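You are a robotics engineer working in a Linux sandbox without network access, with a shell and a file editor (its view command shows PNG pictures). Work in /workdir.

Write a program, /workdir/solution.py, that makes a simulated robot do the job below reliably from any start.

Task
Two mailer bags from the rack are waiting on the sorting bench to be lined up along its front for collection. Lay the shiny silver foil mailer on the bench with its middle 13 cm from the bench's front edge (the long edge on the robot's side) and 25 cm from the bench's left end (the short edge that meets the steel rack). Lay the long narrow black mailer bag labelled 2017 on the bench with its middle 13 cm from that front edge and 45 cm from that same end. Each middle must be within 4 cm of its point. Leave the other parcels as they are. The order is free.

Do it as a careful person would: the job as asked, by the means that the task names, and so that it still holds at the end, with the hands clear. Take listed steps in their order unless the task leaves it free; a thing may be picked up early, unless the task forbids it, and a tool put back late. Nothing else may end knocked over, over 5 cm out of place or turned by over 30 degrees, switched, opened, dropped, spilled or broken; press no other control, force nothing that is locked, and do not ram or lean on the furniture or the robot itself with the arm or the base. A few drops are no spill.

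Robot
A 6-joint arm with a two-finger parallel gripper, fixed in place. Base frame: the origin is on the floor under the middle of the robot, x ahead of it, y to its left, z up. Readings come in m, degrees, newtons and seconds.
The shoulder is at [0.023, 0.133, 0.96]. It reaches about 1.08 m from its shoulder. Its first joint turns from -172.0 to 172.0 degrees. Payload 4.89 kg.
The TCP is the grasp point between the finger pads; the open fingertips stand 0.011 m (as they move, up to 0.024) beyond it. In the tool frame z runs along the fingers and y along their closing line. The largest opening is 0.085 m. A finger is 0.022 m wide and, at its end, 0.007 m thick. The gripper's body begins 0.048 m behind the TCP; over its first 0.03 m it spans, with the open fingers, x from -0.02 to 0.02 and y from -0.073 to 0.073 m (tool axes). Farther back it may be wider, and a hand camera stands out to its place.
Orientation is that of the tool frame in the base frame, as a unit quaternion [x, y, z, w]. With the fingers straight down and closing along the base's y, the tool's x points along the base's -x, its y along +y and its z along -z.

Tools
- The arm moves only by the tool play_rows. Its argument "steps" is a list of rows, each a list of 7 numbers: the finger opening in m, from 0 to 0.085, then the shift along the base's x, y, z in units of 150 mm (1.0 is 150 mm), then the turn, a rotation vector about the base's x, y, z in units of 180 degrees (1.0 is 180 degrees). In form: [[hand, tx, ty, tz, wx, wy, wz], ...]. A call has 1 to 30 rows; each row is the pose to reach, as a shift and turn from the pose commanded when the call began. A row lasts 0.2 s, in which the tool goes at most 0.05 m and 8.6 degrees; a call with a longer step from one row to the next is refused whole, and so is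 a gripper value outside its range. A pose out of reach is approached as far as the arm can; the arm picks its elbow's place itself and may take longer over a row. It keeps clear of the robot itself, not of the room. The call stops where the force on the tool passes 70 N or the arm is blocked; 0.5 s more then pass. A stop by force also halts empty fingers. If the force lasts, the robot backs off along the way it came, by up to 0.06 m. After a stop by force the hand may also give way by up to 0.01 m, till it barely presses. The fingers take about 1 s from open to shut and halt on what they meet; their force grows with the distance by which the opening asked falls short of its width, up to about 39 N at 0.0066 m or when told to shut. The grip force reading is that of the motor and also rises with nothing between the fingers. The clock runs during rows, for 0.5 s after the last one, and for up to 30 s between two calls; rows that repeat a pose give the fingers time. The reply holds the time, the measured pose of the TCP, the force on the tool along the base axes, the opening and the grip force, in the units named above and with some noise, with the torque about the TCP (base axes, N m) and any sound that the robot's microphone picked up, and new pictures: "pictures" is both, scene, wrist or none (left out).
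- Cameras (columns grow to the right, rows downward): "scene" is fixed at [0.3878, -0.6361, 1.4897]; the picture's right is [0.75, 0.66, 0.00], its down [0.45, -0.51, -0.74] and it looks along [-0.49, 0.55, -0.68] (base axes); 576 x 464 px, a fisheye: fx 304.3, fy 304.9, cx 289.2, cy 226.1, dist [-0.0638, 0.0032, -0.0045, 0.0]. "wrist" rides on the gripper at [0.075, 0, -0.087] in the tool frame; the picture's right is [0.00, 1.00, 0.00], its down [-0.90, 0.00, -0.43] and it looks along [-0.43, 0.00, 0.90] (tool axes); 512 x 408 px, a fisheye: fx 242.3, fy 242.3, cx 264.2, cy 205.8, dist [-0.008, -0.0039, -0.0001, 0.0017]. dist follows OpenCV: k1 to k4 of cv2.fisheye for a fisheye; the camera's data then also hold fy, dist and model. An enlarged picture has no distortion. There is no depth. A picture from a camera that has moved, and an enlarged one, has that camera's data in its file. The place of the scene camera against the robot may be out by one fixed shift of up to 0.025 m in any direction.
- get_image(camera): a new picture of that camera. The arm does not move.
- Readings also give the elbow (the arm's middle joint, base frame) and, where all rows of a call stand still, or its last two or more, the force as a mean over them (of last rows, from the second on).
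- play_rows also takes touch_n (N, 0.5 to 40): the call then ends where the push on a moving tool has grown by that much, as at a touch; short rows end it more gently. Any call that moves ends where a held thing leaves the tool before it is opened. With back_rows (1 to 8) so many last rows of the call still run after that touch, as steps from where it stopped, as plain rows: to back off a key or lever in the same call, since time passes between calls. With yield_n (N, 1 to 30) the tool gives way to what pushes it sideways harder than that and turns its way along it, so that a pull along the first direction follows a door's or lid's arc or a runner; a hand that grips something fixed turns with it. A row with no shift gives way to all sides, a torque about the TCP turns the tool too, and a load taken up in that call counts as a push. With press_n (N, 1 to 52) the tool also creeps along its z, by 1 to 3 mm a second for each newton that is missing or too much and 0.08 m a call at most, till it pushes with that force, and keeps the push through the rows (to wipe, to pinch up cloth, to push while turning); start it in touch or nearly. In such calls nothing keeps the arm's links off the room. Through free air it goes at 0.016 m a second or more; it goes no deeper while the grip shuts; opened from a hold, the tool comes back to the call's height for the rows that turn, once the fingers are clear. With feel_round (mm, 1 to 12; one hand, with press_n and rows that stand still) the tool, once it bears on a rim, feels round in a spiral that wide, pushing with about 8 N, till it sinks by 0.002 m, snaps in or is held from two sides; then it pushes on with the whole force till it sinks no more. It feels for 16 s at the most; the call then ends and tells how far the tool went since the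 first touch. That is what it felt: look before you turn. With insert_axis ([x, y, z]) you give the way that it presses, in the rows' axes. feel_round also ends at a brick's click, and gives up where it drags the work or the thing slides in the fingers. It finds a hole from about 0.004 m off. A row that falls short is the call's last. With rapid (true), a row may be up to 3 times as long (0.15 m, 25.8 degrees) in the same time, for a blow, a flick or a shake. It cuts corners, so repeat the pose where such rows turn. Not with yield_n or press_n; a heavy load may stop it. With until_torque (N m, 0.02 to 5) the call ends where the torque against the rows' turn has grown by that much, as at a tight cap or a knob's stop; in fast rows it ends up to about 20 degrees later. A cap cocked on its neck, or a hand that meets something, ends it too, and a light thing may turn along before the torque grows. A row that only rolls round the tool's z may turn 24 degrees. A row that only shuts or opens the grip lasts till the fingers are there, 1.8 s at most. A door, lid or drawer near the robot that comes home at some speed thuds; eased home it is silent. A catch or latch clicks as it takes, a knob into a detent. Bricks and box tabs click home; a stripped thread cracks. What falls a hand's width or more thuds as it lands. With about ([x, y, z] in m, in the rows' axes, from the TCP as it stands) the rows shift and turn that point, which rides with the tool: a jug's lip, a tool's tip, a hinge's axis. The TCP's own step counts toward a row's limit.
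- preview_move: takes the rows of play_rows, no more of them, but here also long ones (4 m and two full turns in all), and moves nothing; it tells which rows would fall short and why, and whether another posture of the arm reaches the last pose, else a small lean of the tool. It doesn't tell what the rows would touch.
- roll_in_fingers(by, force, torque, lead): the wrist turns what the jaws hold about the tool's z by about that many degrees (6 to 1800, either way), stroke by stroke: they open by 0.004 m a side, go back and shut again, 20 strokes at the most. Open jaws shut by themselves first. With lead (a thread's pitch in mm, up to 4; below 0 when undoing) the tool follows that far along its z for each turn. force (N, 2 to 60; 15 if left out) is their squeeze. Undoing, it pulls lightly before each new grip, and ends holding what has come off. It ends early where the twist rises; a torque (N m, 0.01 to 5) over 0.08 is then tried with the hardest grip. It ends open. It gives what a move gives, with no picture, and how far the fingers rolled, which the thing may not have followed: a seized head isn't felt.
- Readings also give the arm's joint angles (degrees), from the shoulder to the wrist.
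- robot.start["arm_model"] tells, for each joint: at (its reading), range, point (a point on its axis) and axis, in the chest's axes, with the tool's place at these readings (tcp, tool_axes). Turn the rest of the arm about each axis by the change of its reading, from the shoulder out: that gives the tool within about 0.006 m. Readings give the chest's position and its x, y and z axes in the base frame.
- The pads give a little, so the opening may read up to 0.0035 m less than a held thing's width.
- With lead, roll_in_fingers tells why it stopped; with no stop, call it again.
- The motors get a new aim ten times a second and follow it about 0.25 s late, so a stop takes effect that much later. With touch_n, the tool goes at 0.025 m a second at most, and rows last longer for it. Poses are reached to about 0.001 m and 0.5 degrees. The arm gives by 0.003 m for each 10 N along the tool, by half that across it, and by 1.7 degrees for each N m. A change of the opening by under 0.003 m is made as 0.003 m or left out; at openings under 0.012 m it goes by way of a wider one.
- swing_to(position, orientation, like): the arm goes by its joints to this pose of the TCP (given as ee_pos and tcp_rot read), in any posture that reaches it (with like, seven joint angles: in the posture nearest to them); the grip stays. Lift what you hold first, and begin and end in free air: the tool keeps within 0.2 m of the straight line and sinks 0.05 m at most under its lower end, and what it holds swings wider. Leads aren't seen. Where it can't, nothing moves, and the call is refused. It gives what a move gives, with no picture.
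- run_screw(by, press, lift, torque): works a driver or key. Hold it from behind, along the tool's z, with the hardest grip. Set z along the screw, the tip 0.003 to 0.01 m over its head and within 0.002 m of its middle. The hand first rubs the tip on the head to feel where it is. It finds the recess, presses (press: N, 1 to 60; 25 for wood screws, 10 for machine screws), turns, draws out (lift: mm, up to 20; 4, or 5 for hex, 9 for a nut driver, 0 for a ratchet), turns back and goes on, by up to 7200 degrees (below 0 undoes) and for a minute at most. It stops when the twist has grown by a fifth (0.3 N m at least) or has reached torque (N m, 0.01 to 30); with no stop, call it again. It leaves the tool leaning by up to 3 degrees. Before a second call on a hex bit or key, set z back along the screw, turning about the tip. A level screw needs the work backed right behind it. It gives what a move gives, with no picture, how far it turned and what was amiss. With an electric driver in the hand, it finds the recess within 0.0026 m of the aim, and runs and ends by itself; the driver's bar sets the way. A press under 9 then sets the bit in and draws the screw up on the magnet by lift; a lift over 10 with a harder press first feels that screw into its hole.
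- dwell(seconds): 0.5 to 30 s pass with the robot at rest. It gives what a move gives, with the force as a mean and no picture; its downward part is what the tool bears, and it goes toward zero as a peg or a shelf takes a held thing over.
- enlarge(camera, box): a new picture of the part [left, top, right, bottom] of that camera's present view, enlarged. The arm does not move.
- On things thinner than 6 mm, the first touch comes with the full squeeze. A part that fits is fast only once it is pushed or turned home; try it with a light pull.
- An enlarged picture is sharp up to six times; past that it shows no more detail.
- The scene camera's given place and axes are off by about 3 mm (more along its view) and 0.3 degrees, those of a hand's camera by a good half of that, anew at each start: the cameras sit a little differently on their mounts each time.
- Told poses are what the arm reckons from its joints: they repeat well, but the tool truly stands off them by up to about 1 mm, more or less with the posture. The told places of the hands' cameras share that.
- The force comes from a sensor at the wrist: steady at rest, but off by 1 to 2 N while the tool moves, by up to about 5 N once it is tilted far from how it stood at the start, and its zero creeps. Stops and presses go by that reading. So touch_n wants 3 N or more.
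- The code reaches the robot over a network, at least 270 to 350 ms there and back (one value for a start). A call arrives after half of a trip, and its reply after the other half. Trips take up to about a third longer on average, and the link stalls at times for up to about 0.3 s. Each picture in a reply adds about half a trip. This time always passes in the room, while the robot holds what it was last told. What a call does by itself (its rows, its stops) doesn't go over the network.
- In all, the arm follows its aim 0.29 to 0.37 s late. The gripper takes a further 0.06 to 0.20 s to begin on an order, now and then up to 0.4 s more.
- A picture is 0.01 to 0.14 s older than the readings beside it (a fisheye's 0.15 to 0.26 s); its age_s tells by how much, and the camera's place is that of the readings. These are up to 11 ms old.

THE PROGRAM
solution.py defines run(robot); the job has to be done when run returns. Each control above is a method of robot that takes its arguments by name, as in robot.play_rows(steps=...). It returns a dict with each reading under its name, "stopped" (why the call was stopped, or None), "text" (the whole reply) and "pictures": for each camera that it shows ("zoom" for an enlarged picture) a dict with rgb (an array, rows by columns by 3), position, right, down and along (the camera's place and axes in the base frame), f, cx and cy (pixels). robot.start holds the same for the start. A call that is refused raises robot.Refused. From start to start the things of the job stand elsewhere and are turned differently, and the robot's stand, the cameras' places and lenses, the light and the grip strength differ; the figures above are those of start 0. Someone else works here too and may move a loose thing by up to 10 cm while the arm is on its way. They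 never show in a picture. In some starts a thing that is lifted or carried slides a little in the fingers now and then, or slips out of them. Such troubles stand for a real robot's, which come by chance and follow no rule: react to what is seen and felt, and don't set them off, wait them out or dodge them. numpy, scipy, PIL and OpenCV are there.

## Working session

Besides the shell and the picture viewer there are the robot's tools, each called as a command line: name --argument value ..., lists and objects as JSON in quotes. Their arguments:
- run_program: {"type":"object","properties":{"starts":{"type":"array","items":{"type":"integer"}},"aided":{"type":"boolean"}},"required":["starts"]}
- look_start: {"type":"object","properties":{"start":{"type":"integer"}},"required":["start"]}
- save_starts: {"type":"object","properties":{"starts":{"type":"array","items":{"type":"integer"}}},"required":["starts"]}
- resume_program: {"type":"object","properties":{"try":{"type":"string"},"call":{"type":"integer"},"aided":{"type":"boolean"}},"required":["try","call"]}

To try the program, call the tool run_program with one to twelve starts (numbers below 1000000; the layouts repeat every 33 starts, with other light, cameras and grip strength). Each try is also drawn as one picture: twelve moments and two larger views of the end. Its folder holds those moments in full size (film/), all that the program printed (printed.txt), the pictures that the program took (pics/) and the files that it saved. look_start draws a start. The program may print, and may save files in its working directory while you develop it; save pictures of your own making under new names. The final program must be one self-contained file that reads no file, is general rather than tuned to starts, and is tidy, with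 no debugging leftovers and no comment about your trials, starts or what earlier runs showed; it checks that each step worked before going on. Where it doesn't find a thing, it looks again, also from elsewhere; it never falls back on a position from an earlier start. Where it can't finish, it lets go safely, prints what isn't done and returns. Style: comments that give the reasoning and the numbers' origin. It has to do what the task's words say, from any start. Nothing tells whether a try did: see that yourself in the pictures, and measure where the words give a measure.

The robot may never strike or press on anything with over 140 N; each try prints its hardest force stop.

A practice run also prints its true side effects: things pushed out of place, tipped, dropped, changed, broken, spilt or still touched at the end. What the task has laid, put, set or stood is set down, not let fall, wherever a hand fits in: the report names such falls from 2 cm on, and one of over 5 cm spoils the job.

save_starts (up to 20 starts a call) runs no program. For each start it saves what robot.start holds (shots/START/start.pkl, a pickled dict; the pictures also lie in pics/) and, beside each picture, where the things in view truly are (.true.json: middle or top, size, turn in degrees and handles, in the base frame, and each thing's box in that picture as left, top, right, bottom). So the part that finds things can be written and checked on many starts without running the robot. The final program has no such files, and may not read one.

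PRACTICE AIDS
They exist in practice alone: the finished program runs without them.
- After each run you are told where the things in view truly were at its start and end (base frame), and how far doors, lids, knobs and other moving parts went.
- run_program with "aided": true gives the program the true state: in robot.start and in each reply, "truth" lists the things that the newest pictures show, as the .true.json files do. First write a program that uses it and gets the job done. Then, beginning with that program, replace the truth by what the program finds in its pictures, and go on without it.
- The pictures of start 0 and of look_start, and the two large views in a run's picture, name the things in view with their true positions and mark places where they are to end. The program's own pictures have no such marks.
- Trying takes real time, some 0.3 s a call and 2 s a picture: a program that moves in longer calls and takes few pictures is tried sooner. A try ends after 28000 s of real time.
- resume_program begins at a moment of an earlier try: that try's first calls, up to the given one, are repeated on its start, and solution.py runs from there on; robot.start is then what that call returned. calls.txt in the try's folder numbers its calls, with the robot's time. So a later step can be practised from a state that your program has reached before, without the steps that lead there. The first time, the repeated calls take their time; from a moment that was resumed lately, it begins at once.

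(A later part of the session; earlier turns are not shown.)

```bash
cd /workdir && wc -l main.py dbg.py && cat main.py
```

```text
  664 main.py
   25 dbg.py
  689 total
"""Line up the foil mailer and the long black mailer along the front of the sorting bench.

Everything is found with the wrist camera: first the bench's front edge, height and left end,
then the two mailers. Both are wider than the jaws but soft, so each is taken by gathering its
middle between the fingers, carried low, set down square to the edge and measured again.
"""
from dataclasses import dataclass

import cv2
import numpy as np
from scipy import ndimage
from scipy.spatial.transform import Rotation

UP = np.array([0.0, 0.0, 1.0])

OPEN = 0.085        # the jaws' largest opening
PINCH = 0.015       # a mailer's gathered middle; squeezed flat, the film creeps out of the pads

# Heights of the TCP over the bench's top. The open fingertips are 0.011 m lower, the shut
# ones 0.024 m; the mailers are up to 0.05 m high and the boxes behind them 0.07 m.
SURVEY = 0.30       # half a metre of bench to either side is in view
HOVER = 0.17        # clear of all parcels, with one mailer and its surroundings in view
LAST_LOOK = 0.075   # the fingertips just clear a mailer
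GRIP = 0.021        # the fingertips press the mailer's flanks down and sweep the top as they shut
RELEASE = 0.033     # a held mailer lies on the top again
CARRY = 0.058       # it hangs about 0.04 m under the TCP, so it just clears the top
CARRY_OVER = 0.105  # and here it clears the other mailer

ACCEPT = 0.02       # of the 0.04 m allowed; the rest is kept for the error of measuring
TRIES = 6           # grips per mailer


class GiveUp(Exception):
    """The job cannot be finished; the message says why."""


# ---------------------------------------------------------------- pictures

class View:
    """A wrist picture, and which of its pixels show the room rather than the gripper."""

    def __init__(self, reply):
        self.cam = reply["pictures"]["wrist"]
        self.eye = np.asarray(self.cam["position"], float)
        self.axes = np.array([self.cam[k] for k in ("right", "down", "along")], float)
        self.rgb = np.asarray(self.cam["rgb"], np.float32)
        self.rays, off_axis = self._rays()
        # The lens's image circle ends 63 degrees off its axis.
        self.usable = (off_axis < np.radians(61)) & ~self._gripper(reply)

    def _radius(self, angle):
        """OpenCV's fisheye model: angle off the axis -> radius in focal lengths."""
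        return angle * (1 + sum(k * angle ** (2 * i + 2) for i, k in enumerate(self.cam["dist"])))

    def _rays(self):
        rows, cols = np.indices(self.rgb.shape[:2])
        x = (cols - self.cam["cx"]) / self.cam["f"]
        y = (rows - self.cam["cy"]) / self.cam["fy"]
        radius = np.hypot(x, y) + 1e-9
        table = np.linspace(0, 1.5, 300)
        angle = np.interp(radius, self._radius(table), table)
        scale = np.sin(angle) / radius
        return np.dstack([x * scale, y * scale, np.cos(angle)]) @ self.axes, angle

    def _gripper(self, reply):
        """Pixels whose rays pass through the gripper, taken as a flat outline 24 mm thick."""
        to_tool = Rotation.from_quat(reply["tcp_rot"]).as_matrix()
        eye = (self.eye - reply["ee_pos"]) @ to_tool
        rays = self.rays @ to_tool
        inner = reply["opening"] / 2
        tip = 0.024 - 0.013 * (reply["opening"] / 0.085) ** 2
        hidden = np.zeros(rays.shape[:2], bool)
        for x in (0.012, 0.0, -0.012):
            run = (x - eye[0]) / np.minimum(rays[..., 0], -1e-6)
            y, z = np.abs(eye[1] + run * rays[..., 1]), eye[2] + run * rays[..., 2]
            back = tip - z
            finger = (back > 0) & (y > inner - 0.5 * np.maximum(back - 0.036, 0)) & (
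                y < inner + np.interp(back, [0, 0.03, 0.036, 0.08], [0.008, 0.014, 0.032, 0.05]))
            hidden |= finger | (z < -0.048)
        # 6 px cover the camera's mounting error and the blur.
        return ndimage.binary_dilation(hidden, iterations=6)

    def sample(self, points):
        """The colours at a grid of points (base frame), and which of the points are in sight."""
        x, y, z = np.moveaxis((points - self.eye) @ self.axes.T, -1, 0)
        radius = np.hypot(x, y) + 1e-9
        scale = self._radius(np.minimum(np.arctan2(radius, z), 1.5)) / radius
        cols = (self.cam["cx"] + self.cam["f"] * x * scale).astype(np.float32)
        rows = (self.cam["cy"] + self.cam["fy"] * y * scale).astype(np.float32)
        seen = cv2.remap(self.usable.astype(np.float32), cols, rows, cv2.INTER_LINEAR) > 0.99
        return cv2.remap(self.rgb, cols, rows, cv2.INTER_LINEAR), seen


# ---------------------------------------------------------------- the bench

@dataclass
class Bench:
    """The bench's frame: u runs right along the front edge, v away from the robot, h up."""
    origin: np.ndarray
    inward: np.ndarray

    @property
    def along(self):
        return np.cross(self.inward, UP)

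    def point(self, u, v, h=0.0):
        u, v, h = (np.asarray(x, float)[..., None] for x in (u, v, h))
        return self.origin + u * self.along + v * self.inward + h * UP

    def coords(self, point):
        offset = np.asarray(point) - self.origin
        return np.array([offset @ self.along, offset @ self.inward, offset @ UP])


def straightest(points, tolerance):
    """The line through most of these 2-D points, as (a point, its direction, the inliers)."""
    if len(points) < 10:
        return None
    pairs = np.random.default_rng(0).integers(len(points), size=(300, 2))
    best = np.zeros(len(points), bool)
    for a, b in points[pairs]:
        length = np.linalg.norm(b - a)
        if length > 0.05:
            near = np.abs((points - a) @ [a[1] - b[1], b[0] - a[0]]) < tolerance * length
            if near.sum() > best.sum():
                best = near
    if best.sum() < 10:
        return None
    centre = points[best].mean(axis=0)
    return centre, np.linalg.svd(points[best] - centre, full_matrices=False)[2][0], points[best]


def frame_from_line(centre, direction, height):
    """The bench's frame for a front edge on this line, with u = 0 nearest to the robot."""
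    inward = np.array([-direction[1], direction[0], 0.0])
    distance = centre @ inward[:2]
    return Bench(distance * inward + height * UP, np.sign(distance) * inward)


def brightness_steps(grey, seen):
    """For each row, the column (to a fraction) where dark turns to bright most sharply.

    Rows without a clear step give NaN. The top is over twice as bright as the floor, except
    where a lamp is mirrored in it; a rise by a quarter is asked for.
    """
    slope = ndimage.gaussian_filter1d(grey, 1.5, axis=1, order=1)
    slope[~ndimage.binary_erosion(seen, np.ones((1, 13)))] = 0
    steps = np.full(len(grey), np.nan)
    for row, col in enumerate(slope.argmax(axis=1)):
        if slope[row, col] > 0 and grey[row, col + 5] > 1.25 * grey[row, col - 5]:
            weights = np.maximum(slope[row, col - 4:col + 5], 0) ** 2
            steps[row] = col + weights @ np.arange(-4, 5) / weights.sum()
    return steps


def rough_edge(view, height):
    """The bench's frame from one picture, supposing the top to lie at this height; or None.

    The top is the largest bright patch, and the front edge is the longest straight part of
    its outline. A wrong height shifts that line but does not turn it.
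    """
    grey = cv2.GaussianBlur(view.rgb.mean(axis=2), (0, 0), 1.5)
    looks_down = view.usable & (view.rays[..., 2] < -0.35)
    bright = looks_down & (grey > 0.65 * np.percentile(grey[looks_down], 97))
    labels, count = ndimage.label(ndimage.binary_opening(bright, iterations=3))
    if count == 0:
        return None
    top = labels == 1 + np.bincount(labels.ravel())[1:].argmax()
    outline = top & ~ndimage.binary_erosion(top) & ndimage.binary_erosion(looks_down, iterations=5)
    rays = view.rays[outline]
    line = straightest((view.eye + rays * (height - view.eye[2]) / rays[:, 2:])[:, :2], 0.006)
    # Half a metre rules out the lamps' reflections in the floor and the parcels' sides.
    if line is None or np.ptp(line[2] @ line[1]) < 0.5:
        return None
    return frame_from_line(line[0], line[1], height)


def exact_edge(view, rough):
    """The same, to a fraction of a pixel, from above, where the edge stands against the floor."""
    u, v = np.meshgrid(np.arange(-0.35, 0.35, 0.004), np.arange(-0.06, 0.06, 0.001), indexing="ij")
    u += rough.coords(view.eye)[0]
    rgb, seen = view.sample(rough.point(u, v))
    steps = brightness_steps(rgb.mean(axis=2), seen)
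    found = np.isfinite(steps)
    line = straightest(rough.point(u[found, 0], v[0, 0] + 0.001 * steps[found])[:, :2], 0.0015)
    if line is None or len(line[2]) < 50:
        return None
    return frame_from_line(line[0], line[1], rough.origin[2])


def edge_height(views, rough):
    """The height at which two views put the front edge on the same line; or None."""
    edges = [exact_edge(view, rough) for view in views]
    if any(edge is None for edge in edges) or edges[0].inward @ edges[1].inward < 0.9995:
        return None
    # Seen along the edge, each view gives a ray: v = offset + slope * (z - supposed height).
    offsets = [-edge.coords(views[0].eye)[1] for edge in edges]
    eyes = [edge.coords(view.eye) for edge, view in zip(edges, views)]
    slopes = [eye[1] / eye[2] for eye in eyes]
    if abs(slopes[0] - slopes[1]) < 0.15:
        return None
    return rough.origin[2] + (offsets[1] - offsets[0]) / (slopes[0] - slopes[1])


def left_end(view, bench):
    """u of the bench's left end, or None. Only the front 18 cm count: there the floor lies
    beyond the end, farther back the rack does."""
    eye_u = bench.coords(view.eye)[0]
    u, v = np.meshgrid(np.arange(eye_u - 0.55, eye_u + 0.1, 0.002), np.arange(0.02, 0.18, 0.004))
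    rgb, seen = view.sample(bench.point(u, v))
    grey = rgb.mean(axis=2)
    if not seen.any():
        return None
    # The step must be the leftmost one: that of a dark parcel has more bench to its left.
    on_top = seen & (grey > 0.7 * np.percentile(grey[seen], 90))
    first = np.where(on_top.any(axis=1), on_top.argmax(axis=1), -100)
    seen &= np.abs(np.arange(u.shape[1]) - first[:, None]) < 20
    ends = u[0, 0] + 0.002 * brightness_steps(grey, seen)
    ends = ends[np.isfinite(ends)]
    if len(ends) == 0:
        return None
    agreed = ends[np.abs(ends - np.median(ends)) < 0.005]
    return agreed.mean() if len(agreed) > 0.6 * len(grey) else None


# ---------------------------------------------------------------- the mailers

CELL = 0.0025       # m per cell of a top view
SEAM = 0.015        # height of a lying mailer's seam, which is its outline from above


@dataclass
class Mailer:
    name: str
    length: float
    width: float
    shiny: bool
    goal: tuple                 # (u, v) in the bench's frame
    spot: np.ndarray = None     # (u, v) of its middle, as last seen
    turn: float = 0.0           # its long axis, degrees anticlockwise from v
    laid: bool = False


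def disc(radius):
    size = 2 * round(radius / CELL) + 1
    return cv2.getStructuringElement(cv2.MORPH_ELLIPSE, (size, size))


def morph(mask, operation, radius):
    return cv2.morphologyEx(mask.astype(np.uint8), operation, disc(radius)) > 0


def made_whole(mask):
    """Each patch of up to a mailer's size (0.027 m2) filled out to its enclosing rectangle, or
    its hull if it is no such shape. That adds a label, glints and the waist left by a pinch."""
    whole = mask.astype(np.uint8)
    for contour in cv2.findContours(whole, cv2.RETR_EXTERNAL, cv2.CHAIN_APPROX_SIMPLE)[0]:
        hull = cv2.convexHull(contour)
        box = np.rint(cv2.boxPoints(cv2.minAreaRect(hull))).astype(np.int32)
        area = cv2.contourArea(hull)
        if area * CELL ** 2 < 0.033:
            cv2.fillConvexPoly(whole, box if area > 0.78 * cv2.contourArea(box) else hull, 1)
    return whole > 0


class TopView:
    """The front of the bench as one picture shows it, from straight above, sorted by material."""

    def __init__(self, view, bench):
        eye = bench.coords(view.eye)
        self.u, self.v = np.meshgrid(np.arange(eye[0] - 0.55, eye[0] + 0.55, CELL),
                                     np.arange(-0.1, 0.5, CELL))
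        rgb, seen = view.sample(bench.point(self.u, self.v, SEAM))
        # Where a ray goes on past the top's edge, the dark floor would pass for black film.
        onward = eye[2] / (eye[2] - SEAM)
        on_top = np.minimum(eye[0] + (self.u - eye[0]) * onward, eye[1] + (self.v - eye[1]) * onward)
        self.seen = seen & (on_top > 0.006)

        # Log ratios to the bare top's colour, so that exposure and colour cast drop out.
        # Bare top is what is smooth and among the brighter cells of the front strip.
        colour = np.log(cv2.GaussianBlur(rgb, (0, 0), 0.8) + 5)
        light = colour.mean(axis=2)
        grain = np.sqrt(cv2.GaussianBlur((light - cv2.GaussianBlur(light, (0, 0), 2)) ** 2, (0, 0), 2))
        strip = self.seen & (self.v < 0.3)
        if strip.sum() < 1000:
            self.seen[:] = False
            self.black = self.foil = self.white = self.seen
            return
        bare = strip & (light > np.percentile(light[strip], 90) - 0.35)
        bare &= grain <= np.median(grain[bare])
        red, green, blue = np.moveaxis(colour - np.median(colour[bare], axis=0), -1, 0)
        light = (red + green + blue) / 3
        yellow = (red + green) / 2 - blue

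        # Black film has a tenth of the top's brightness; the foil's darkest creases have a
        # third and are narrow. Filling the holes adds the label and the glints.
        dark = morph(self.seen & (light < -1.1), cv2.MORPH_OPEN, 0.005)
        self.black = made_whole(dark) & self.seen
        self.white = self.seen & (light > -0.1)

        # The foil mirrors the room: darker and warmer than the bluish top (yellow 0.07 to 0.2),
        # and crinkled all over. A shadow is darker too, but neither warm nor crinkled. Card is
        # far redder, the white bag is brighter and the mint bag greener.
        card = morph(self.seen & (red - green > 0.13) & (yellow > 0.3), cv2.MORPH_OPEN, 0.005)
        card = ndimage.binary_fill_holes(card)
        other = morph(morph(dark, cv2.MORPH_OPEN, 0.0125) | card | ~self.seen, cv2.MORPH_DILATE, 0.005)
        warm = (yellow - 0.06 * light > 0.055) & (light > -0.6)
        crinkled = (grain > 0.035) & (yellow - 0.06 * light > 0.025)
        foil = (warm | crinkled) & (light < -0.08) & (red - green > -0.05) & ~other
        foil = morph(morph(foil, cv2.MORPH_CLOSE, 0.0075), cv2.MORPH_OPEN, 0.0125)
        self.foil = made_whole(foil) & self.seen

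    def outline(self, mailer, turn, grown=0.0):
        """A kernel that is 1 inside the mailer's outline and 0 outside, with a soft rim."""
        steps = np.arange(-68, 69) * CELL
        u, v = np.meshgrid(steps, steps)
        sin, cos = np.sin(np.radians(turn)), np.cos(np.radians(turn))
        inside = np.minimum(mailer.length / 2 - np.abs(v * cos - u * sin),
< truncated lines 323-350 >
...(coarse[1] + change) for change in range(-6, 7, 2))
        inside = self.outline(mailer, turn)

        def share(mask):
            total = cv2.filter2D(mask.astype(np.float32), -1, inside, borderType=cv2.BORDER_CONSTANT)
            return float(total[cell] / inside.sum())

        return Sighting(np.array([self.u[cell], self.v[cell]]), turn, float(score),
                        share(self.seen), share(material), share(self.white & material))


@dataclass
class Sighting:
    spot: np.ndarray
    turn: float
    score: float
    seen: float         # shares of the outline: in sight,
    filled: float       # of the right material,
    label: float        # and white on black


# ---------------------------------------------------------------- the arm

class Arm:
    """Straight moves of the TCP, with the fingers down as far as the arm's reach allows."""

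    def __init__(self, robot):
        self.robot = robot
        self.reply = robot.start
        self.opening = OPEN
        # The link lengths, from the joints' places in the arm's model.
        model = robot.start["arm_model"]
        point = np.array(model["point"]) + robot.start["chest position"]
        tcp = np.array(model["tcp"]) + robot.start["chest position"]
        across = np.array(model["axis"][1])

        def in_plane(vector):
            return np.linalg.norm(vector - across * (vector @ across))

        self.shoulder = point[0]
        self.sideways = abs((tcp - point[0]) @ across)
        self.wrist = abs(np.cross(across, UP) @ (point[6] - point[4]))
        self.tool = point[4][2] - tcp[2]
        # 8 mm short of full stretch leaves the elbow bent by 15 degrees.
        self.stretch = in_plane(point[3] - point[1]) + in_plane(point[4] - point[3]) - 0.008

    @property
    def position(self):
        return np.array(self.reply["ee_pos"], float)

    def orientation(self, position, heading):
        """Fingers down, the camera facing `heading` (degrees from x) and the jaws closing across
        it, leaning outward by the least angle that brings `position` within reach; or None."""
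        x, y, z = position - self.shoulder
        out = np.sqrt(x * x + y * y - self.sideways ** 2)
        bearing = np.arctan2(y, x) - np.arctan2(self.sideways, out)
        for lean in np.radians(np.arange(0, 40, 0.5)):
            sin, cos = np.sin(lean), np.cos(lean)
            if np.hypot(out - self.wrist * cos - self.tool * sin,
                        z - self.wrist * sin + self.tool * cos) <= self.stretch:
                return (Rotation.from_rotvec(lean * np.array([np.sin(bearing), -np.cos(bearing), 0]))
                        * Rotation.from_euler("yz", [180, heading], degrees=True))
        return None

    def follow(self, waypoints, step=0.04, settle=0, **options):
        """Go through (position, heading) waypoints by rows of at most `step` m and 7 degrees.

        Returns False if the robot ended the move early. Rows count from the commanded pose,
        which is not told; the measured one stands in for it.
        """
        poses = [(self.position, Rotation.from_quat(self.reply["tcp_rot"]))]
        for position, heading in waypoints:
            start, begin = poses[-1]
            end = self.orientation(position, heading)
            if end is None:
                raise GiveUp("a place that the hand had to go to is out of reach")
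            turn = (end * begin.inv()).as_rotvec()
            count = int(max(np.linalg.norm(position - start) / step,
                            np.linalg.norm(turn) / np.radians(7 * min(1, step / 0.04)))) + 1
            poses += [(start + (position - start) * part, Rotation.from_rotvec(turn * part) * begin)
                      for part in np.arange(1, count + 1) / count]
        poses += poses[-1:] * settle
        for first in range(0, len(poses) - 1, 30):
            (start, begin), *chunk = poses[first:first + 31]
            rows = [[self.opening, *((position - start) / 0.15).tolist(),
                     *((rotation * begin.inv()).as_rotvec() / np.pi).tolist()]
                    for position, rotation in chunk]
            self.reply = self.robot.play_rows(steps=rows, **options)
            if self.reply["stopped"]:
                return False
        return True

    def set_jaws(self, opening):
        """A first row that only works the jaws lasts till they are there; a second steadies them."""
        self.opening = opening
        self.reply = self.robot.play_rows(steps=[[opening, 0, 0, 0, 0, 0, 0]] * 2)

    def look(self):
        """A picture at rest: two still rows outlast the arm's lag and the picture's age."""
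        self.reply = self.robot.play_rows(steps=[[self.opening, 0, 0, 0, 0, 0, 0]] * 2, pictures="wrist")
        return View(self.reply)


# ---------------------------------------------------------------- the job

class Job:
    def __init__(self, robot):
        self.arm = Arm(robot)
        self.start_view = View(robot.start)
        self.bench = None
        self.turn = 0.0     # the hand's heading, degrees anticlockwise from v
        # Goals from the task; sizes are those of the bags' outlines seen from above.
        self.foil = Mailer("silver foil mailer", 0.19, 0.113, True, (0.25, 0.13))
        self.black = Mailer("black mailer 2017", 0.228, 0.108, False, (0.45, 0.13))
        self.mailers = (self.foil, self.black)

    def here(self):
        return self.bench.coords(self.arm.position)

    def move(self, *waypoints, **options):
        """Go through waypoints (u, v, h, turn) of the bench's frame."""
        facing = np.degrees(np.arctan2(self.bench.inward[1], self.bench.inward[0]))
        self.turn = waypoints[-1][3]
        return self.arm.follow([(self.bench.point(u, v, h), facing + turn) for u, v, h, turn in waypoints],
                               **options)

    def look_from(self, u, v, h, turn=0.0):
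        """Take a picture from there, rising clear of the parcels first."""
        now = self.here()
        waypoints = [(u, v, h, turn)]
        if now[2] < HOVER - 0.02:
            waypoints.insert(0, (now[0], now[1], HOVER, self.turn))
        if not self.move(*waypoints):
            raise GiveUp(f"the arm was stopped on its way ({self.arm.reply['stopped']})")
        return self.arm.look()

    # ---- finding the bench

    def first_sight_of_bench(self):
        """A rough frame. The height supposed here, a usual workbench's, is measured next."""
        bench = rough_edge(self.start_view, 0.8)
        bearings = [45, 20, 70, 0]      # round the side to which the arm stands at the start
        while bench is None:
            if not bearings:
                raise GiveUp("the bench was not found")
            bearing = bearings.pop(0)
            position = np.array([0.62 * np.cos(np.radians(bearing)), 0.62 * np.sin(np.radians(bearing)), 1.1])
            self.arm.follow([(position, bearing)])
            bench = rough_edge(self.arm.look(), 0.8)
        return bench

    def measure_bench(self):
        """Put the frame's origin at the top's front left corner."""
        self.bench = self.first_sight_of_bench()
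        # The camera is 0.075 m behind the TCP. Right above the edge it gives the edge's line
        # whatever the height; lower and farther in it gives the height.
        for u in (-0.1, -0.2, 0.0):
            above = self.look_from(u, 0.09, SURVEY)
            edge = exact_edge(above, self.bench) or rough_edge(above, self.bench.origin[2])
            if edge is None:
                continue
            self.bench = edge
            height = edge_height((above, self.look_from(u, 0.17, HOVER)), self.bench)
            if height is None or abs(height - self.bench.origin[2]) > 0.1:
                continue
            self.bench.origin[2] = height
            self.bench = exact_edge(above, self.bench) or self.bench
            end = left_end(above, self.bench)
            if end is not None:
                self.bench.origin = self.bench.point(end, 0)
                return
        raise GiveUp("the bench's front left corner could not be measured")

    # ---- finding the mailers

    def sight(self, top, mailer):
        """Note where this view shows the mailer, if it shows it well."""
        found = top.find(mailer)
        if found.seen < 0.75 or found.score < 0.45:
            return False
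        # At first sight it must also show its label, or the foil its glints.
        if mailer.spot is None and found.label < 0.025:
            return False
        mailer.spot, mailer.turn = found.spot, found.turn
        return True

    def survey(self, *places):
        """Look from above at these places along the bench till both mailers have been seen."""
        missing = list(self.mailers)
        for u, v in places:
            top = TopView(self.look_from(u, v, SURVEY), self.bench)
            missing = [mailer for mailer in missing if not self.sight(top, mailer)]
            if not missing:
                break
        return missing

    def search(self, first):
        return self.survey((first, 0.1), (0.7, 0.1), (0.35, 0.1), (0.95, 0.06), (0.55, 0.2), (0.85, 0.16))

    # ---- moving a mailer

    def hand_turn(self, mailer):
        """The jaws close across the mailer's width; of the two headings, the one nearer to v."""
        return (mailer.turn + 90) % 180 - 90

    def still_there(self, mailer, tolerance):
        found = TopView(self.arm.look(), self.bench).find(mailer, near=mailer.spot)
        return (found.filled > 0.6 * found.seen and np.linalg.norm(found.spot - mailer.spot) < tolerance)

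    def close_in(self, mailer):
        """Press the open fingers onto the mailer's middle. It can be moved while the hand is on
        its way, so it is looked at from close above, at the last moment and once in touch."""
        for _ in range(4):
            aim = mailer.spot
            top = TopView(self.look_from(*aim, HOVER, self.hand_turn(mailer)), self.bench)
            if not self.sight(top, mailer):
                return False
            for other in self.mailers:
                if other is not mailer:
                    self.sight(top, other)
            if np.linalg.norm(mailer.spot - aim) > 0.04:
                continue
            turn = self.hand_turn(mailer)
            if abs(turn - self.turn) > 150:
                turn -= 180 * np.sign(turn)
            self.move((*mailer.spot, HOVER - 0.03, turn), (*mailer.spot, LAST_LOOK, turn), step=0.025)
            if not self.still_there(mailer, 0.02):
                continue
            self.move((*mailer.spot, GRIP, turn), step=0.005, touch_n=12)
            if self.here()[2] < GRIP + 0.03 and self.still_there(mailer, 0.03):
                return True
        return False

    def holding(self):
        """The gathered film presses back with 3 N and more; empty jaws read under 1 N."""
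        return self.arm.reply["grasp_force"] > 1.5

    def route(self, mailer):
        """Waypoints to the goal: off the parcels behind first, then along the front strip while
        turning square. Low all the way, so that a slip is no fall, except over the other mailer."""
        start, goal = self.here()[:2], np.array(mailer.goal)
        lane = np.array([start[0], min(start[1], goal[1])])
        poses = [(*spot, self.turn) for spot in np.linspace(start, lane, 2 + int((start[1] - lane[1]) / 0.02))]
        count = 2 + int(max(np.linalg.norm(goal - lane) / 0.02, abs(self.turn) / 4))
        poses += [(*(lane + (goal - lane) * part), self.turn * (1 - part)) for part in np.linspace(0, 1, count)[1:]]

        def box(thing, u, v, turn, margin):
            return (1000 * u, 1000 * v), (1000 * (thing.width + margin), 1000 * (thing.length + margin)), turn

        other = self.black if mailer is self.foil else self.foil
        obstacle = box(other, *other.spot, other.turn, 0)
        over = np.array([cv2.rotatedRectangleIntersection(box(mailer, *pose, 0.01), obstacle)[0] != 0
                         for pose in poses])
        # Ramps of 16 mm a waypoint lead up to and down from the high stretch.
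        distance = ndimage.distance_transform_edt(~over) if over.any() else np.full(len(over), np.inf)
        heights = np.maximum(CARRY, CARRY_OVER - 0.016 * distance)
        return [(u, v, h, turn) for (u, v, turn), h in zip(poses, heights)]

    def carry(self, mailer):
        """Pinch the mailer, take it to its goal and set it down. False if it got away."""
        self.arm.set_jaws(PINCH)
        if not self.holding():
            return False
        route = self.route(mailer)
        if not (self.move(route[0], step=0.012) and self.holding()):
            return False
        if not (self.move(*route[1:], step=0.03) and self.holding()):
            return False
        self.move((*mailer.goal, RELEASE, 0.0), step=0.005, touch_n=8)
        return self.holding()

    def let_go(self):
        """Open the jaws, but only low down, in case they still hold something; then rise."""
        u, v, h = self.here()
        if self.arm.opening < OPEN:
            if h > RELEASE + 0.012:
                self.move((u, v, RELEASE, self.turn), step=0.005, touch_n=4)
            self.arm.set_jaws(OPEN)
        if h < HOVER - 0.02:
            self.move((u, v, LAST_LOOK, self.turn), step=0.012)

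    def in_place(self, mailer):
        """Near its point, and square enough (25 degrees) to stay off its neighbour."""
        return np.linalg.norm(mailer.spot - mailer.goal) <= ACCEPT and abs(self.hand_turn(mailer)) <= 25

    def lay_mailers(self):
        """The foil goes first: its point is the farther, so nothing passes over a laid mailer."""
        tries = {mailer.name: 0 for mailer in self.mailers}
        missing = self.search(0.7)
        while True:
            for mailer in self.mailers:
                mailer.laid = mailer.laid and mailer not in missing and self.in_place(mailer)
            if missing:
                raise GiveUp(f"the {missing[0].name} was not found")
            waiting = [m for m in self.mailers if not m.laid and tries[m.name] < TRIES]
            if not waiting:
                return
            mailer = waiting[0]
            tries[mailer.name] += 1
            mailer.laid = self.close_in(mailer) and self.carry(mailer)
            self.let_go()
            missing = self.search(np.clip(self.here()[0] + 0.1, 0.35, 0.85) if not all(m.laid for m in self.mailers) else 0.35)


def run(robot):
    job = Job(robot)
    try:
        job.measure_bench()
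        job.lay_mailers()
    except (GiveUp, robot.Refused) as trouble:
        print(f"Stopped early: {trouble}.")
        if job.bench is not None:
            job.let_go()
    for mailer in job.mailers:
        if mailer.laid:
            print(f"The {mailer.name} lies {100 * mailer.spot[1]:.1f} cm from the front edge "
                  f"and {100 * mailer.spot[0]:.1f} cm from the left end.")
        else:
            print(f"Not done: the {mailer.name} is not laid at its point.")
```

```bash
cd /workdir && cat dbg.py && ls runs && cat data.py && cat mont.py
```

```text
# ======== development logging only
import pickle as _pk, time as _time
_run = run
_LOG = []
def _say(*a): print(*a, flush=True)
def _wrap(cls, name, show):
    f = getattr(cls, name)
    def g(self, *a, **k):
        r = f(self, *a, **k); show(self, r, a, k); return r
    setattr(cls, name, g)
def _st(j):
    r = j.arm.reply
    return f"t{r['t']} at{np.round(j.here()*1000).astype(int)} op{r['opening']*1000:.1f} gf{r['grasp_force']} Fz{r.get('mean force', r['wrist_force'])[2]} {(r['stopped'] or '')[:70]} {r.get('sound','')}"
_wrap(TopView, 'find', lambda s, r, a, k: _say(f"    find {a[0].name[:6]} {np.round(r.spot*1000).astype(int)} {r.turn} sc{r.score:.2f} sn{r.seen:.2f} fl{r.filled:.2f} lb{r.label:.3f}", 'near' if k else ''))
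_wrap(Job, 'move', lambda s, r, a, k: _say('  move', _st(s)))
_wrap(Job, 'holding', lambda s, r, a, k: _say('  HOLD', r, _st(s)))
_wrap(Job, 'close_in', lambda s, r, a, k: _say('CLOSE_IN', a[0].name, r))
_wrap(Job, 'carry', lambda s, r, a, k: _say('CARRY', a[0].name, r))
_wrap(Job, 'measure_bench', lambda s, r, a, k: _say('BENCH', *np.round(s.bench.origin, 4), *np.round(s.bench.inward, 4)))
_wrap(Arm, 'look', lambda s, r, a, k: _LOG.append({k: v for k, v in s.reply.items() if k != 'text'}))
def run(robot):
    try: _run(robot)
    finally: _pk.dump(_LOG, open('log.pkl', 'wb'))
002_start1
004_start2
005_start2
006_start2
006_start4
006_start9
007_start2
007_start4
007_start7
007_start9
008_start10
008_start2
008_start4
008_start7
008_start8
008_start9
009_start0
009_start1
009_start11
009_start13
009_start15
009_start21
009_start25
009_start27
009_start3
009_start5
009_start6
009_start7
010_start27
010_start4
010_start9
import glob,pickle,numpy as np
def load(pat='runs/009_*/rec.pkl'):
    out=[]
    for f in sorted(glob.glob(pat)):
        c,rec=pickle.load(open(f,'rb'))
        out.append((f.split('/')[1],c,{r[0]:dict(pictures={'wrist':r[1]},ee_pos=r[2],tcp_rot=r[3],opening=r[4],truth=r[5]) for r in rec}))
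    return out
import sys,cv2,numpy as np,glob
def mont(files,out,cols=3,size=(640,510)):
    ims=[]
    for f in files:
        im=cv2.resize(cv2.imread(f),size,interpolation=cv2.INTER_CUBIC); cv2.putText(im,'/'.join(f.split('/')[-3:])[-40:],(5,18),0,.55,(0,255,255),1); ims.append(im)
    while len(ims)%cols: ims.append(ims[0]*0)
    cv2.imwrite(out,np.vstack([np.hstack(ims[i:i+cols]) for i in range(0,len(ims),cols)]))
if __name__=='__main__':
    cols=int(sys.argv[2]); w=1920//cols if cols>2 else 800
    mont(sys.argv[3:],sys.argv[1],cols,(w,int(w*.8)))
```

```bash
cd /workdir && sed -n 315,365p main.py; cat runs/010_start4/printed.txt | cut -c1-170
```

```text
        steps = np.arange(-68, 69) * CELL
        u, v = np.meshgrid(steps, steps)
        sin, cos = np.sin(np.radians(turn)), np.cos(np.radians(turn))
        inside = np.minimum(mailer.length / 2 - np.abs(v * cos - u * sin),
                            mailer.width / 2 - np.abs(u * cos + v * sin))
        return np.clip(0.5 + (inside + grown) / 0.015, 0, 1).astype(np.float32)

    def find(self, mailer, near=None):
        """Fit the mailer's outline to the cells of its material.

        Cells out of sight count neither way, so a finger in front of it or an end over the
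        bench's edge does not shift the fit. The same material in a ring round the outline
        counts against it, which rules out the wider black bag, the mat and the scale.
        """
        material = self.foil if mailer.shiny else self.black
        cells = material.astype(np.float32)
        votes = np.where(material, 1, np.where(self.seen, -0.8, -0.1)).astype(np.float32)
        allowed = (self.v > 0) & (self.v < 0.32)      # farther back is out of the arm's reach
        if near is not None:
            allowed &= np.hypot(self.u - near[0], self.v - near[1]) < 0.2

        def fit(turn):
            inside = self.outline(mailer, turn)
            ring = self.outline(mailer, turn, 0.035) - self.outline(mailer, turn, 0.012)
            score = (cv2.filter2D(votes, -1, inside, borderType=cv2.BORDER_CONSTANT)
                     - cv2.filter2D(cells, -1, ring, borderType=cv2.BORDER_CONSTANT)) / inside.sum()
            score[~allowed] = -1
            cell = np.unravel_index(score.argmax(), score.shape)
            return score[cell], turn, cell

        coarse = max(fit(turn) for turn in range(-90, 90, 12))
        score, turn, cell = max(fit(coarse[1] + change) for change in range(-6, 7, 2))
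        inside = self.outline(mailer, turn)

        def share(mask):
            total = cv2.filter2D(mask.astype(np.float32), -1, inside, borderType=cv2.BORDER_CONSTANT)
            return float(total[cell] / inside.sum())

        return Sighting(np.array([self.u[cell], self.v[cell]]), turn, float(score),
                        share(self.seen), share(material), share(self.white & material))


@dataclass
class Sighting:
    spot: np.ndarray
    turn: float
    score: float
    seen: float         # shares of the outline: in sight,
    filled: float       # of the right material,
    label: float        # and white on black

  move t7.1 at[-100   90  301] op85.2 gf0.0 Fz0.3  
  move t10.5 at[-100  170  170] op85.2 gf0.2 Fz0.0  
BENCH 0.206 0.8413 0.7794 0.71 0.7042 0.0
  move t15.2 at[700 100 300] op85.2 gf0.1 Fz-0.1  
    find silver [842 190] -92 sc0.87 sn1.00 fl0.95 lb0.190 
    find black  [644 123] 4 sc0.94 sn1.00 fl0.97 lb0.066 
  move t20.8 at[842 190 170] op85.2 gf0.0 Fz0.4  
    find silver [845 195] -86 sc0.92 sn0.99 fl0.95 lb0.053 
    find black  [657 125] 4 sc0.31 sn0.44 fl0.40 lb0.005 
  move t24.9 at[845 195  75] op85.2 gf0.0 Fz0.6  
    find silver [883  75] 4 sc0.52 sn0.75 fl0.63 lb0.159 near
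  move t30.1 at[844 196 170] op85.2 gf0.0 Fz0.1  
    find silver [848 105] -78 sc0.62 sn0.84 fl0.73 lb0.038 
    find black  [373 318] -6 sc0.38 sn0.48 fl0.47 lb0.000 
  move t33.2 at[844 195 170] op85.2 gf0.1 Fz0.3  
    find silver [847 105] -78 sc0.61 sn0.84 fl0.72 lb0.035 
    find black  [375 318] -6 sc0.38 sn0.50 fl0.48 lb0.000 
  move t37.9 at[842 196 170] op85.2 gf0.0 Fz0.4  
    find silver [848 105] -78 sc0.60 sn0.84 fl0.72 lb0.027 near
  move t50.5 at[830 196 159] op85.2 gf0.0 Fz0.3  
  move t51.7 at[830 196 160] op85.2 gf0.0 Fz0.3  
    find silver [849 105] -78 sc0.56 sn0.83 fl0.69 lb0.023 
    find black  [371 318] -8 sc0.22 sn0.32 fl0.30 lb0.000 
  move t56.2 at[828 196 160] op85.2 gf0.0 Fz0.9  
    find silver [847 105] -78 sc0.57 sn0.83 fl0.69 lb0.023 near
  move t68.0 at[818 197 151] op85.2 gf0.1 Fz0.5  
CLOSE_IN silver foil mailer False
  move t73.5 at[850 100 300] op85.2 gf0.1 Fz0.1  
    find silver [845 103] -82 sc0.97 sn1.00 fl0.99 lb0.141 
    find black  [643 123] 4 sc0.96 sn1.00 fl0.98 lb0.088 
  move t79.2 at[845 102 171] op85.2 gf0.1 Fz0.1  
    find silver [845 105] -84 sc0.93 sn1.00 fl0.96 lb0.086 
    find black  [650 128] 4 sc0.33 sn0.48 fl0.42 lb0.001 
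  move t83.2 at[845 105  75] op85.2 gf0.0 Fz0.1  
    find silver [850 105] -86 sc0.95 sn1.00 fl0.97 lb0.071 near
  move t88.3 at[845 105  23] op86.1 gf1.3 Fz5.9  
    find silver [841 105] -84 sc0.72 sn0.81 fl0.77 lb0.029 near
CLOSE_IN silver foil mailer True
  HOLD True t93.7 at[845 106  30] op18.5 gf11.2 Fz12.97  
  move t95.3 at[845 105  48] op17.5 gf6.5 Fz-1.2  
  HOLD True t95.3 at[845 105  48] op17.5 gf6.5 Fz-1.2  
  move t103.6 at[250 130  58] op16.0 gf4.9 Fz-0.5  
  HOLD True t103.6 at[250 130  58] op16.0 gf4.9 Fz-0.5  
  move t105.8 at[251 130  35] op16.0 gf4.9 Fz1.1  
  HOLD True t105.8 at[251 130  35] op16.0 gf4.9 Fz1.1  
CARRY silver foil mailer True
  move t109.8 at[250 130  75] op85.2 gf0.1 Fz0.4  
  move t112.4 at[351 100 300] op85.2 gf0.1 Fz-0.1  
    find silver [258 133] 4 sc0.93 sn1.00 fl0.96 lb0.136 
    find black  [650 125] 0 sc0.95 sn1.00 fl0.97 lb0.094 
  move t117.2 at[650 125 170] op85.2 gf0.0 Fz-0.1  
    find black  [645 123] 4 sc0.94 sn0.99 fl0.96 lb0.067 
    find silver [270 135] 10 sc0.71 sn0.85 fl0.78 lb0.098 
  move t121.4 at[645 123  75] op85.2 gf0.0 Fz-0.1  
    find black  [645 108] 4 sc0.88 sn0.93 fl0.91 lb0.038 near
  move t126.7 at[646 124  26] op85.5 gf0.4 Fz7.8  
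    find black  [646 108] 4 sc0.73 sn0.76 fl0.75 lb0.001 near
CLOSE_IN black mailer 2017 True
  HOLD True t132.2 at[647 124  30] op20.4 gf15.3 Fz14.09  
  move t134.2 at[646 123  49] op18.5 gf9.3 Fz-1.0  
  HOLD True t134.2 at[646 123  49] op18.5 gf9.3 Fz-1.0  
  move t137.4 at[449 130  57] op17.5 gf8.6 Fz-1.4  
  HOLD True t137.4 at[449 130  57] op17.5 gf8.6 Fz-1.4  
  move t139.5 at[451 131  36] op17.2 gf7.0 Fz4.4  
  HOLD True t139.5 at[451 131  36] op17.2 gf7.0 Fz4.4  
CARRY black mailer 2017 True
  move t145.1 at[450 130  72] op84.8 gf0.0 Fz-1.4  
  move t147.7 at[350 100 301] op84.8 gf0.0 Fz-0.4  
    find silver [258 133] 4 sc0.92 sn1.00 fl0.96 lb0.124 
    find black  [490 113] -34 sc0.87 sn0.98 fl0.92 lb0.116 
  move t151.8 at[491 112 170] op84.8 gf0.1 Fz-0.5  
    find black  [483 115] -30 sc0.88 sn0.98 fl0.93 lb0.068 
    find silver [261 135] 6 sc0.92 sn0.99 fl0.95 lb0.053 
  move t155.9 at[483 115  74] op84.8 gf0.0 Fz0.1  
    find black  [483 113] -30 sc0.87 sn0.97 fl0.92 lb0.064 near
  move t161.0 at[484 115  21] op84.8 gf0.7 Fz0.3  
    find black  [486 118] -30 sc0.65 sn0.70 fl0.69 lb0.006 near
CLOSE_IN black mailer 2017 True
  HOLD True t167.1 at[485 116  27] op17.2 gf7.2 Fz8.2  
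  move t168.7 at[484 115  52] op16.8 gf5.6 Fz-1.6  
  HOLD True t168.7 at[484 115  52] op16.8 gf5.6 Fz-1.6  
  move t171.5 at[450 130  58] op16.8 gf5.8 Fz-1.0  
  HOLD True t171.5 at[450 130  58] op16.8 gf5.8 Fz-1.0  
  move t173.7 at[450 130  33] op16.8 gf5.7 Fz0.0  
  HOLD True t173.7 at[450 130  33] op16.8 gf5.7 Fz0.0  
CARRY black mailer 2017 True
  move t178.0 at[450 130  75] op85.2 gf0.0 Fz-0.5  
  move t180.6 at[350  99 300] op85.2 gf0.1 Fz-0.5  
    find silver [257 133] 4 sc0.91 sn1.00 fl0.95 lb0.120 
    find black  [452 128] -6 sc0.90 sn1.00 fl0.96 lb0.125 
The silver foil mailer lies 13.3 cm from the front edge and 25.7 cm from the left end.
The black mailer 2017 lies 12.8 cm from the front edge and 45.2 cm from the left end.
```

```bash
cd /workdir && ls runs/010_start4 runs/010_start4/pics runs/010_start4/film; cat runs/010_start27/printed.txt | cut -c1-150
```

```text
runs/010_start4:
calls.txt
film
film.png
log.pkl
pics
printed.txt
solution.py

runs/010_start4/film:
00_0s.png
01_15s.png
02_31s.png
03_43s.png
04_61s.png
05_74s.png
06_94s.png
07_108s.png
08_128s.png
09_145s.png
10_172s.png
11_182s.png

runs/010_start4/pics:
000_scene.json
000_scene.png
000_wrist.json
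000_wrist.png
002_wrist.json
002_wrist.png
005_wrist.json
005_wrist.png
007_wrist.json
007_wrist.png
010_wrist.json
010_wrist.png
013_wrist.json
013_wrist.png
015_wrist.json
015_wrist.png
018_wrist.json
018_wrist.png
021_wrist.json
021_wrist.png
025_wrist.json
025_wrist.png
035_wrist.json
035_wrist.png
039_wrist.json
039_wrist.png
050_wrist.json
050_wrist.png
053_wrist.json
053_wrist.png
055_wrist.json
055_wrist.png
058_wrist.json
058_wrist.png
070_wrist.json
070_wrist.png
073_wrist.json
073_wrist.png
076_wrist.json
076_wrist.png
078_wrist.json
078_wrist.png
089_wrist.json
089_wrist.png
091_wrist.json
091_wrist.png
094_wrist.json
094_wrist.png
096_wrist.json
096_wrist.png
107_wrist.json
107_wrist.png
  move t4.0 at[-100   90  300] op85.3 gf0.1 Fz0.6  
  move t7.3 at[-100  171  171] op85.3 gf0.0 Fz0.4  
BENCH 0.1712 0.8044 0.779 0.7063 0.7079 0.0
  move t11.9 at[701 100 299] op85.3 gf0.0 Fz-0.3  
    find silver [849 133] -2 sc0.95 sn1.00 fl0.97 lb0.170 
    find black  [636 118] -44 sc0.90 sn1.00 fl0.94 lb0.063 
  move t16.0 at[849 133 170] op85.3 gf0.0 Fz0.2  
    find silver [845 130] -4 sc0.94 sn1.00 fl0.97 lb0.081 
    find black  [635 120] -46 sc0.93 sn1.00 fl0.97 lb0.072 
  move t19.9 at[845 130  75] op85.3 gf0.0 Fz0.8  
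    find silver [846 130] -2 sc0.92 sn1.00 fl0.95 lb0.114 near
  move t24.8 at[845 130  23] op86.1 gf1.2 Fz5.8  
    find silver [846 130] -2 sc0.69 sn0.79 fl0.75 lb0.088 near
CLOSE_IN silver foil mailer True
  HOLD True t30.0 at[846 131  30] op17.9 gf10.7 Fz12.49  
  move t31.6 at[845 130  49] op16.1 gf6.0 Fz0.0  
  HOLD True t31.6 at[845 130  49] op16.1 gf6.0 Fz0.0  
  move t33.8 at[730 130 105] op14.8 gf0.0 Fz0.3 stopped in row 7: the held thing left the tool; the commanded pose is  
CARRY silver foil mailer False
  move t37.7 at[730 131  43] op14.8 gf0.2 Fz1.5 stopped in row 15: the force on the tool changed by as much as was ask 
  move t41.8 at[730 130  75] op85.3 gf0.0 Fz-0.2  
  move t44.3 at[830 100 300] op85.3 gf0.0 Fz-0.4  
    find silver [786 118] -24 sc0.94 sn1.00 fl0.97 lb0.065 
    find black  [618 118] -40 sc0.94 sn0.99 fl0.96 lb0.061 
  move t48.1 at[786 118 170] op85.3 gf0.0 Fz0.9  
    find silver [785 118] -24 sc0.93 sn1.00 fl0.96 lb0.060 
    find black  [615 118] -42 sc0.94 sn0.99 fl0.97 lb0.063 
  move t51.9 at[785 118  75] op85.3 gf0.1 Fz-0.3  
    find silver [784 118] -24 sc0.93 sn1.00 fl0.96 lb0.083 near
  move t56.9 at[785 117  21] op85.3 gf0.4 Fz1.6  
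    find silver [781 120] -26 sc0.69 sn0.77 fl0.74 lb0.056 near
CLOSE_IN silver foil mailer True
  HOLD True t62.6 at[786 118  28] op17.7 gf8.5 Fz9.64  
  move t64.4 at[785 117  66] op16.1 gf3.7 Fz-0.8  
  HOLD True t64.4 at[785 117  66] op16.1 gf3.7 Fz-0.8  
  move t70.9 at[250 130  57] op16.1 gf4.3 Fz0.1  
  HOLD True t70.9 at[250 130  57] op16.1 gf4.3 Fz0.1  
  move t72.8 at[250 130  34] op15.6 gf4.0 Fz0.6  
  HOLD True t72.8 at[250 130  34] op15.6 gf4.0 Fz0.6  
CARRY silver foil mailer True
  move t76.9 at[250 130  76] op85.3 gf0.1 Fz-0.3  
  move t79.5 at[351 100 300] op85.3 gf0.0 Fz0.2  
    find silver [255 130] 2 sc0.89 sn1.00 fl0.94 lb0.034 
    find black  [618 113] -38 sc0.91 sn0.99 fl0.94 lb0.107 
  move t84.1 at[617 112 170] op85.3 gf0.0 Fz0.7  
    find black  [618 113] -38 sc0.89 sn0.98 fl0.93 lb0.067 
    find silver [20  0] 38 sc-0.05 sn0.00 fl-0.00 lb-0.000 
  move t88.1 at[618 113  75] op85.3 gf0.1 Fz0.2  
    find black  [617 115] -40 sc0.92 sn0.98 fl0.95 lb0.071 near
  move t93.0 at[617 113  24] op86.8 gf2.6 Fz6.4  
    find black  [617 113] -40 sc0.68 sn0.75 fl0.72 lb0.075 near
CLOSE_IN black mailer 2017 True
  HOLD True t99.5 at[619 114  29] op17.7 gf9.2 Fz13.62  
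  move t101.0 at[618 113  49] op16.4 gf6.3 Fz-1.1  
  HOLD True t101.0 at[618 113  49] op16.4 gf6.3 Fz-1.1  
  move t104.2 at[450 130  59] op16.4 gf5.4 Fz-1.1  
  HOLD True t104.2 at[450 130  59] op16.4 gf5.4 Fz-1.1  
  move t106.4 at[450 130  35] op16.9 gf5.3 Fz2.5  
  HOLD True t106.4 at[450 130  35] op16.9 gf5.3 Fz2.5  
CARRY black mailer 2017 True
  move t110.6 at[450 130  76] op85.3 gf0.1 Fz0.4  
  move t113.1 at[350 100 299] op85.3 gf0.1 Fz-0.2  
    find silver [258 128] 2 sc0.90 sn1.00 fl0.95 lb0.022 
    find black  [448 130] -2 sc0.54 sn1.00 fl0.76 lb0.026 
The silver foil mailer lies 12.8 cm from the front edge and 25.8 cm from the left end.
The black mailer 2017 lies 13.0 cm from the front edge and 44.8 cm from the left end.
```

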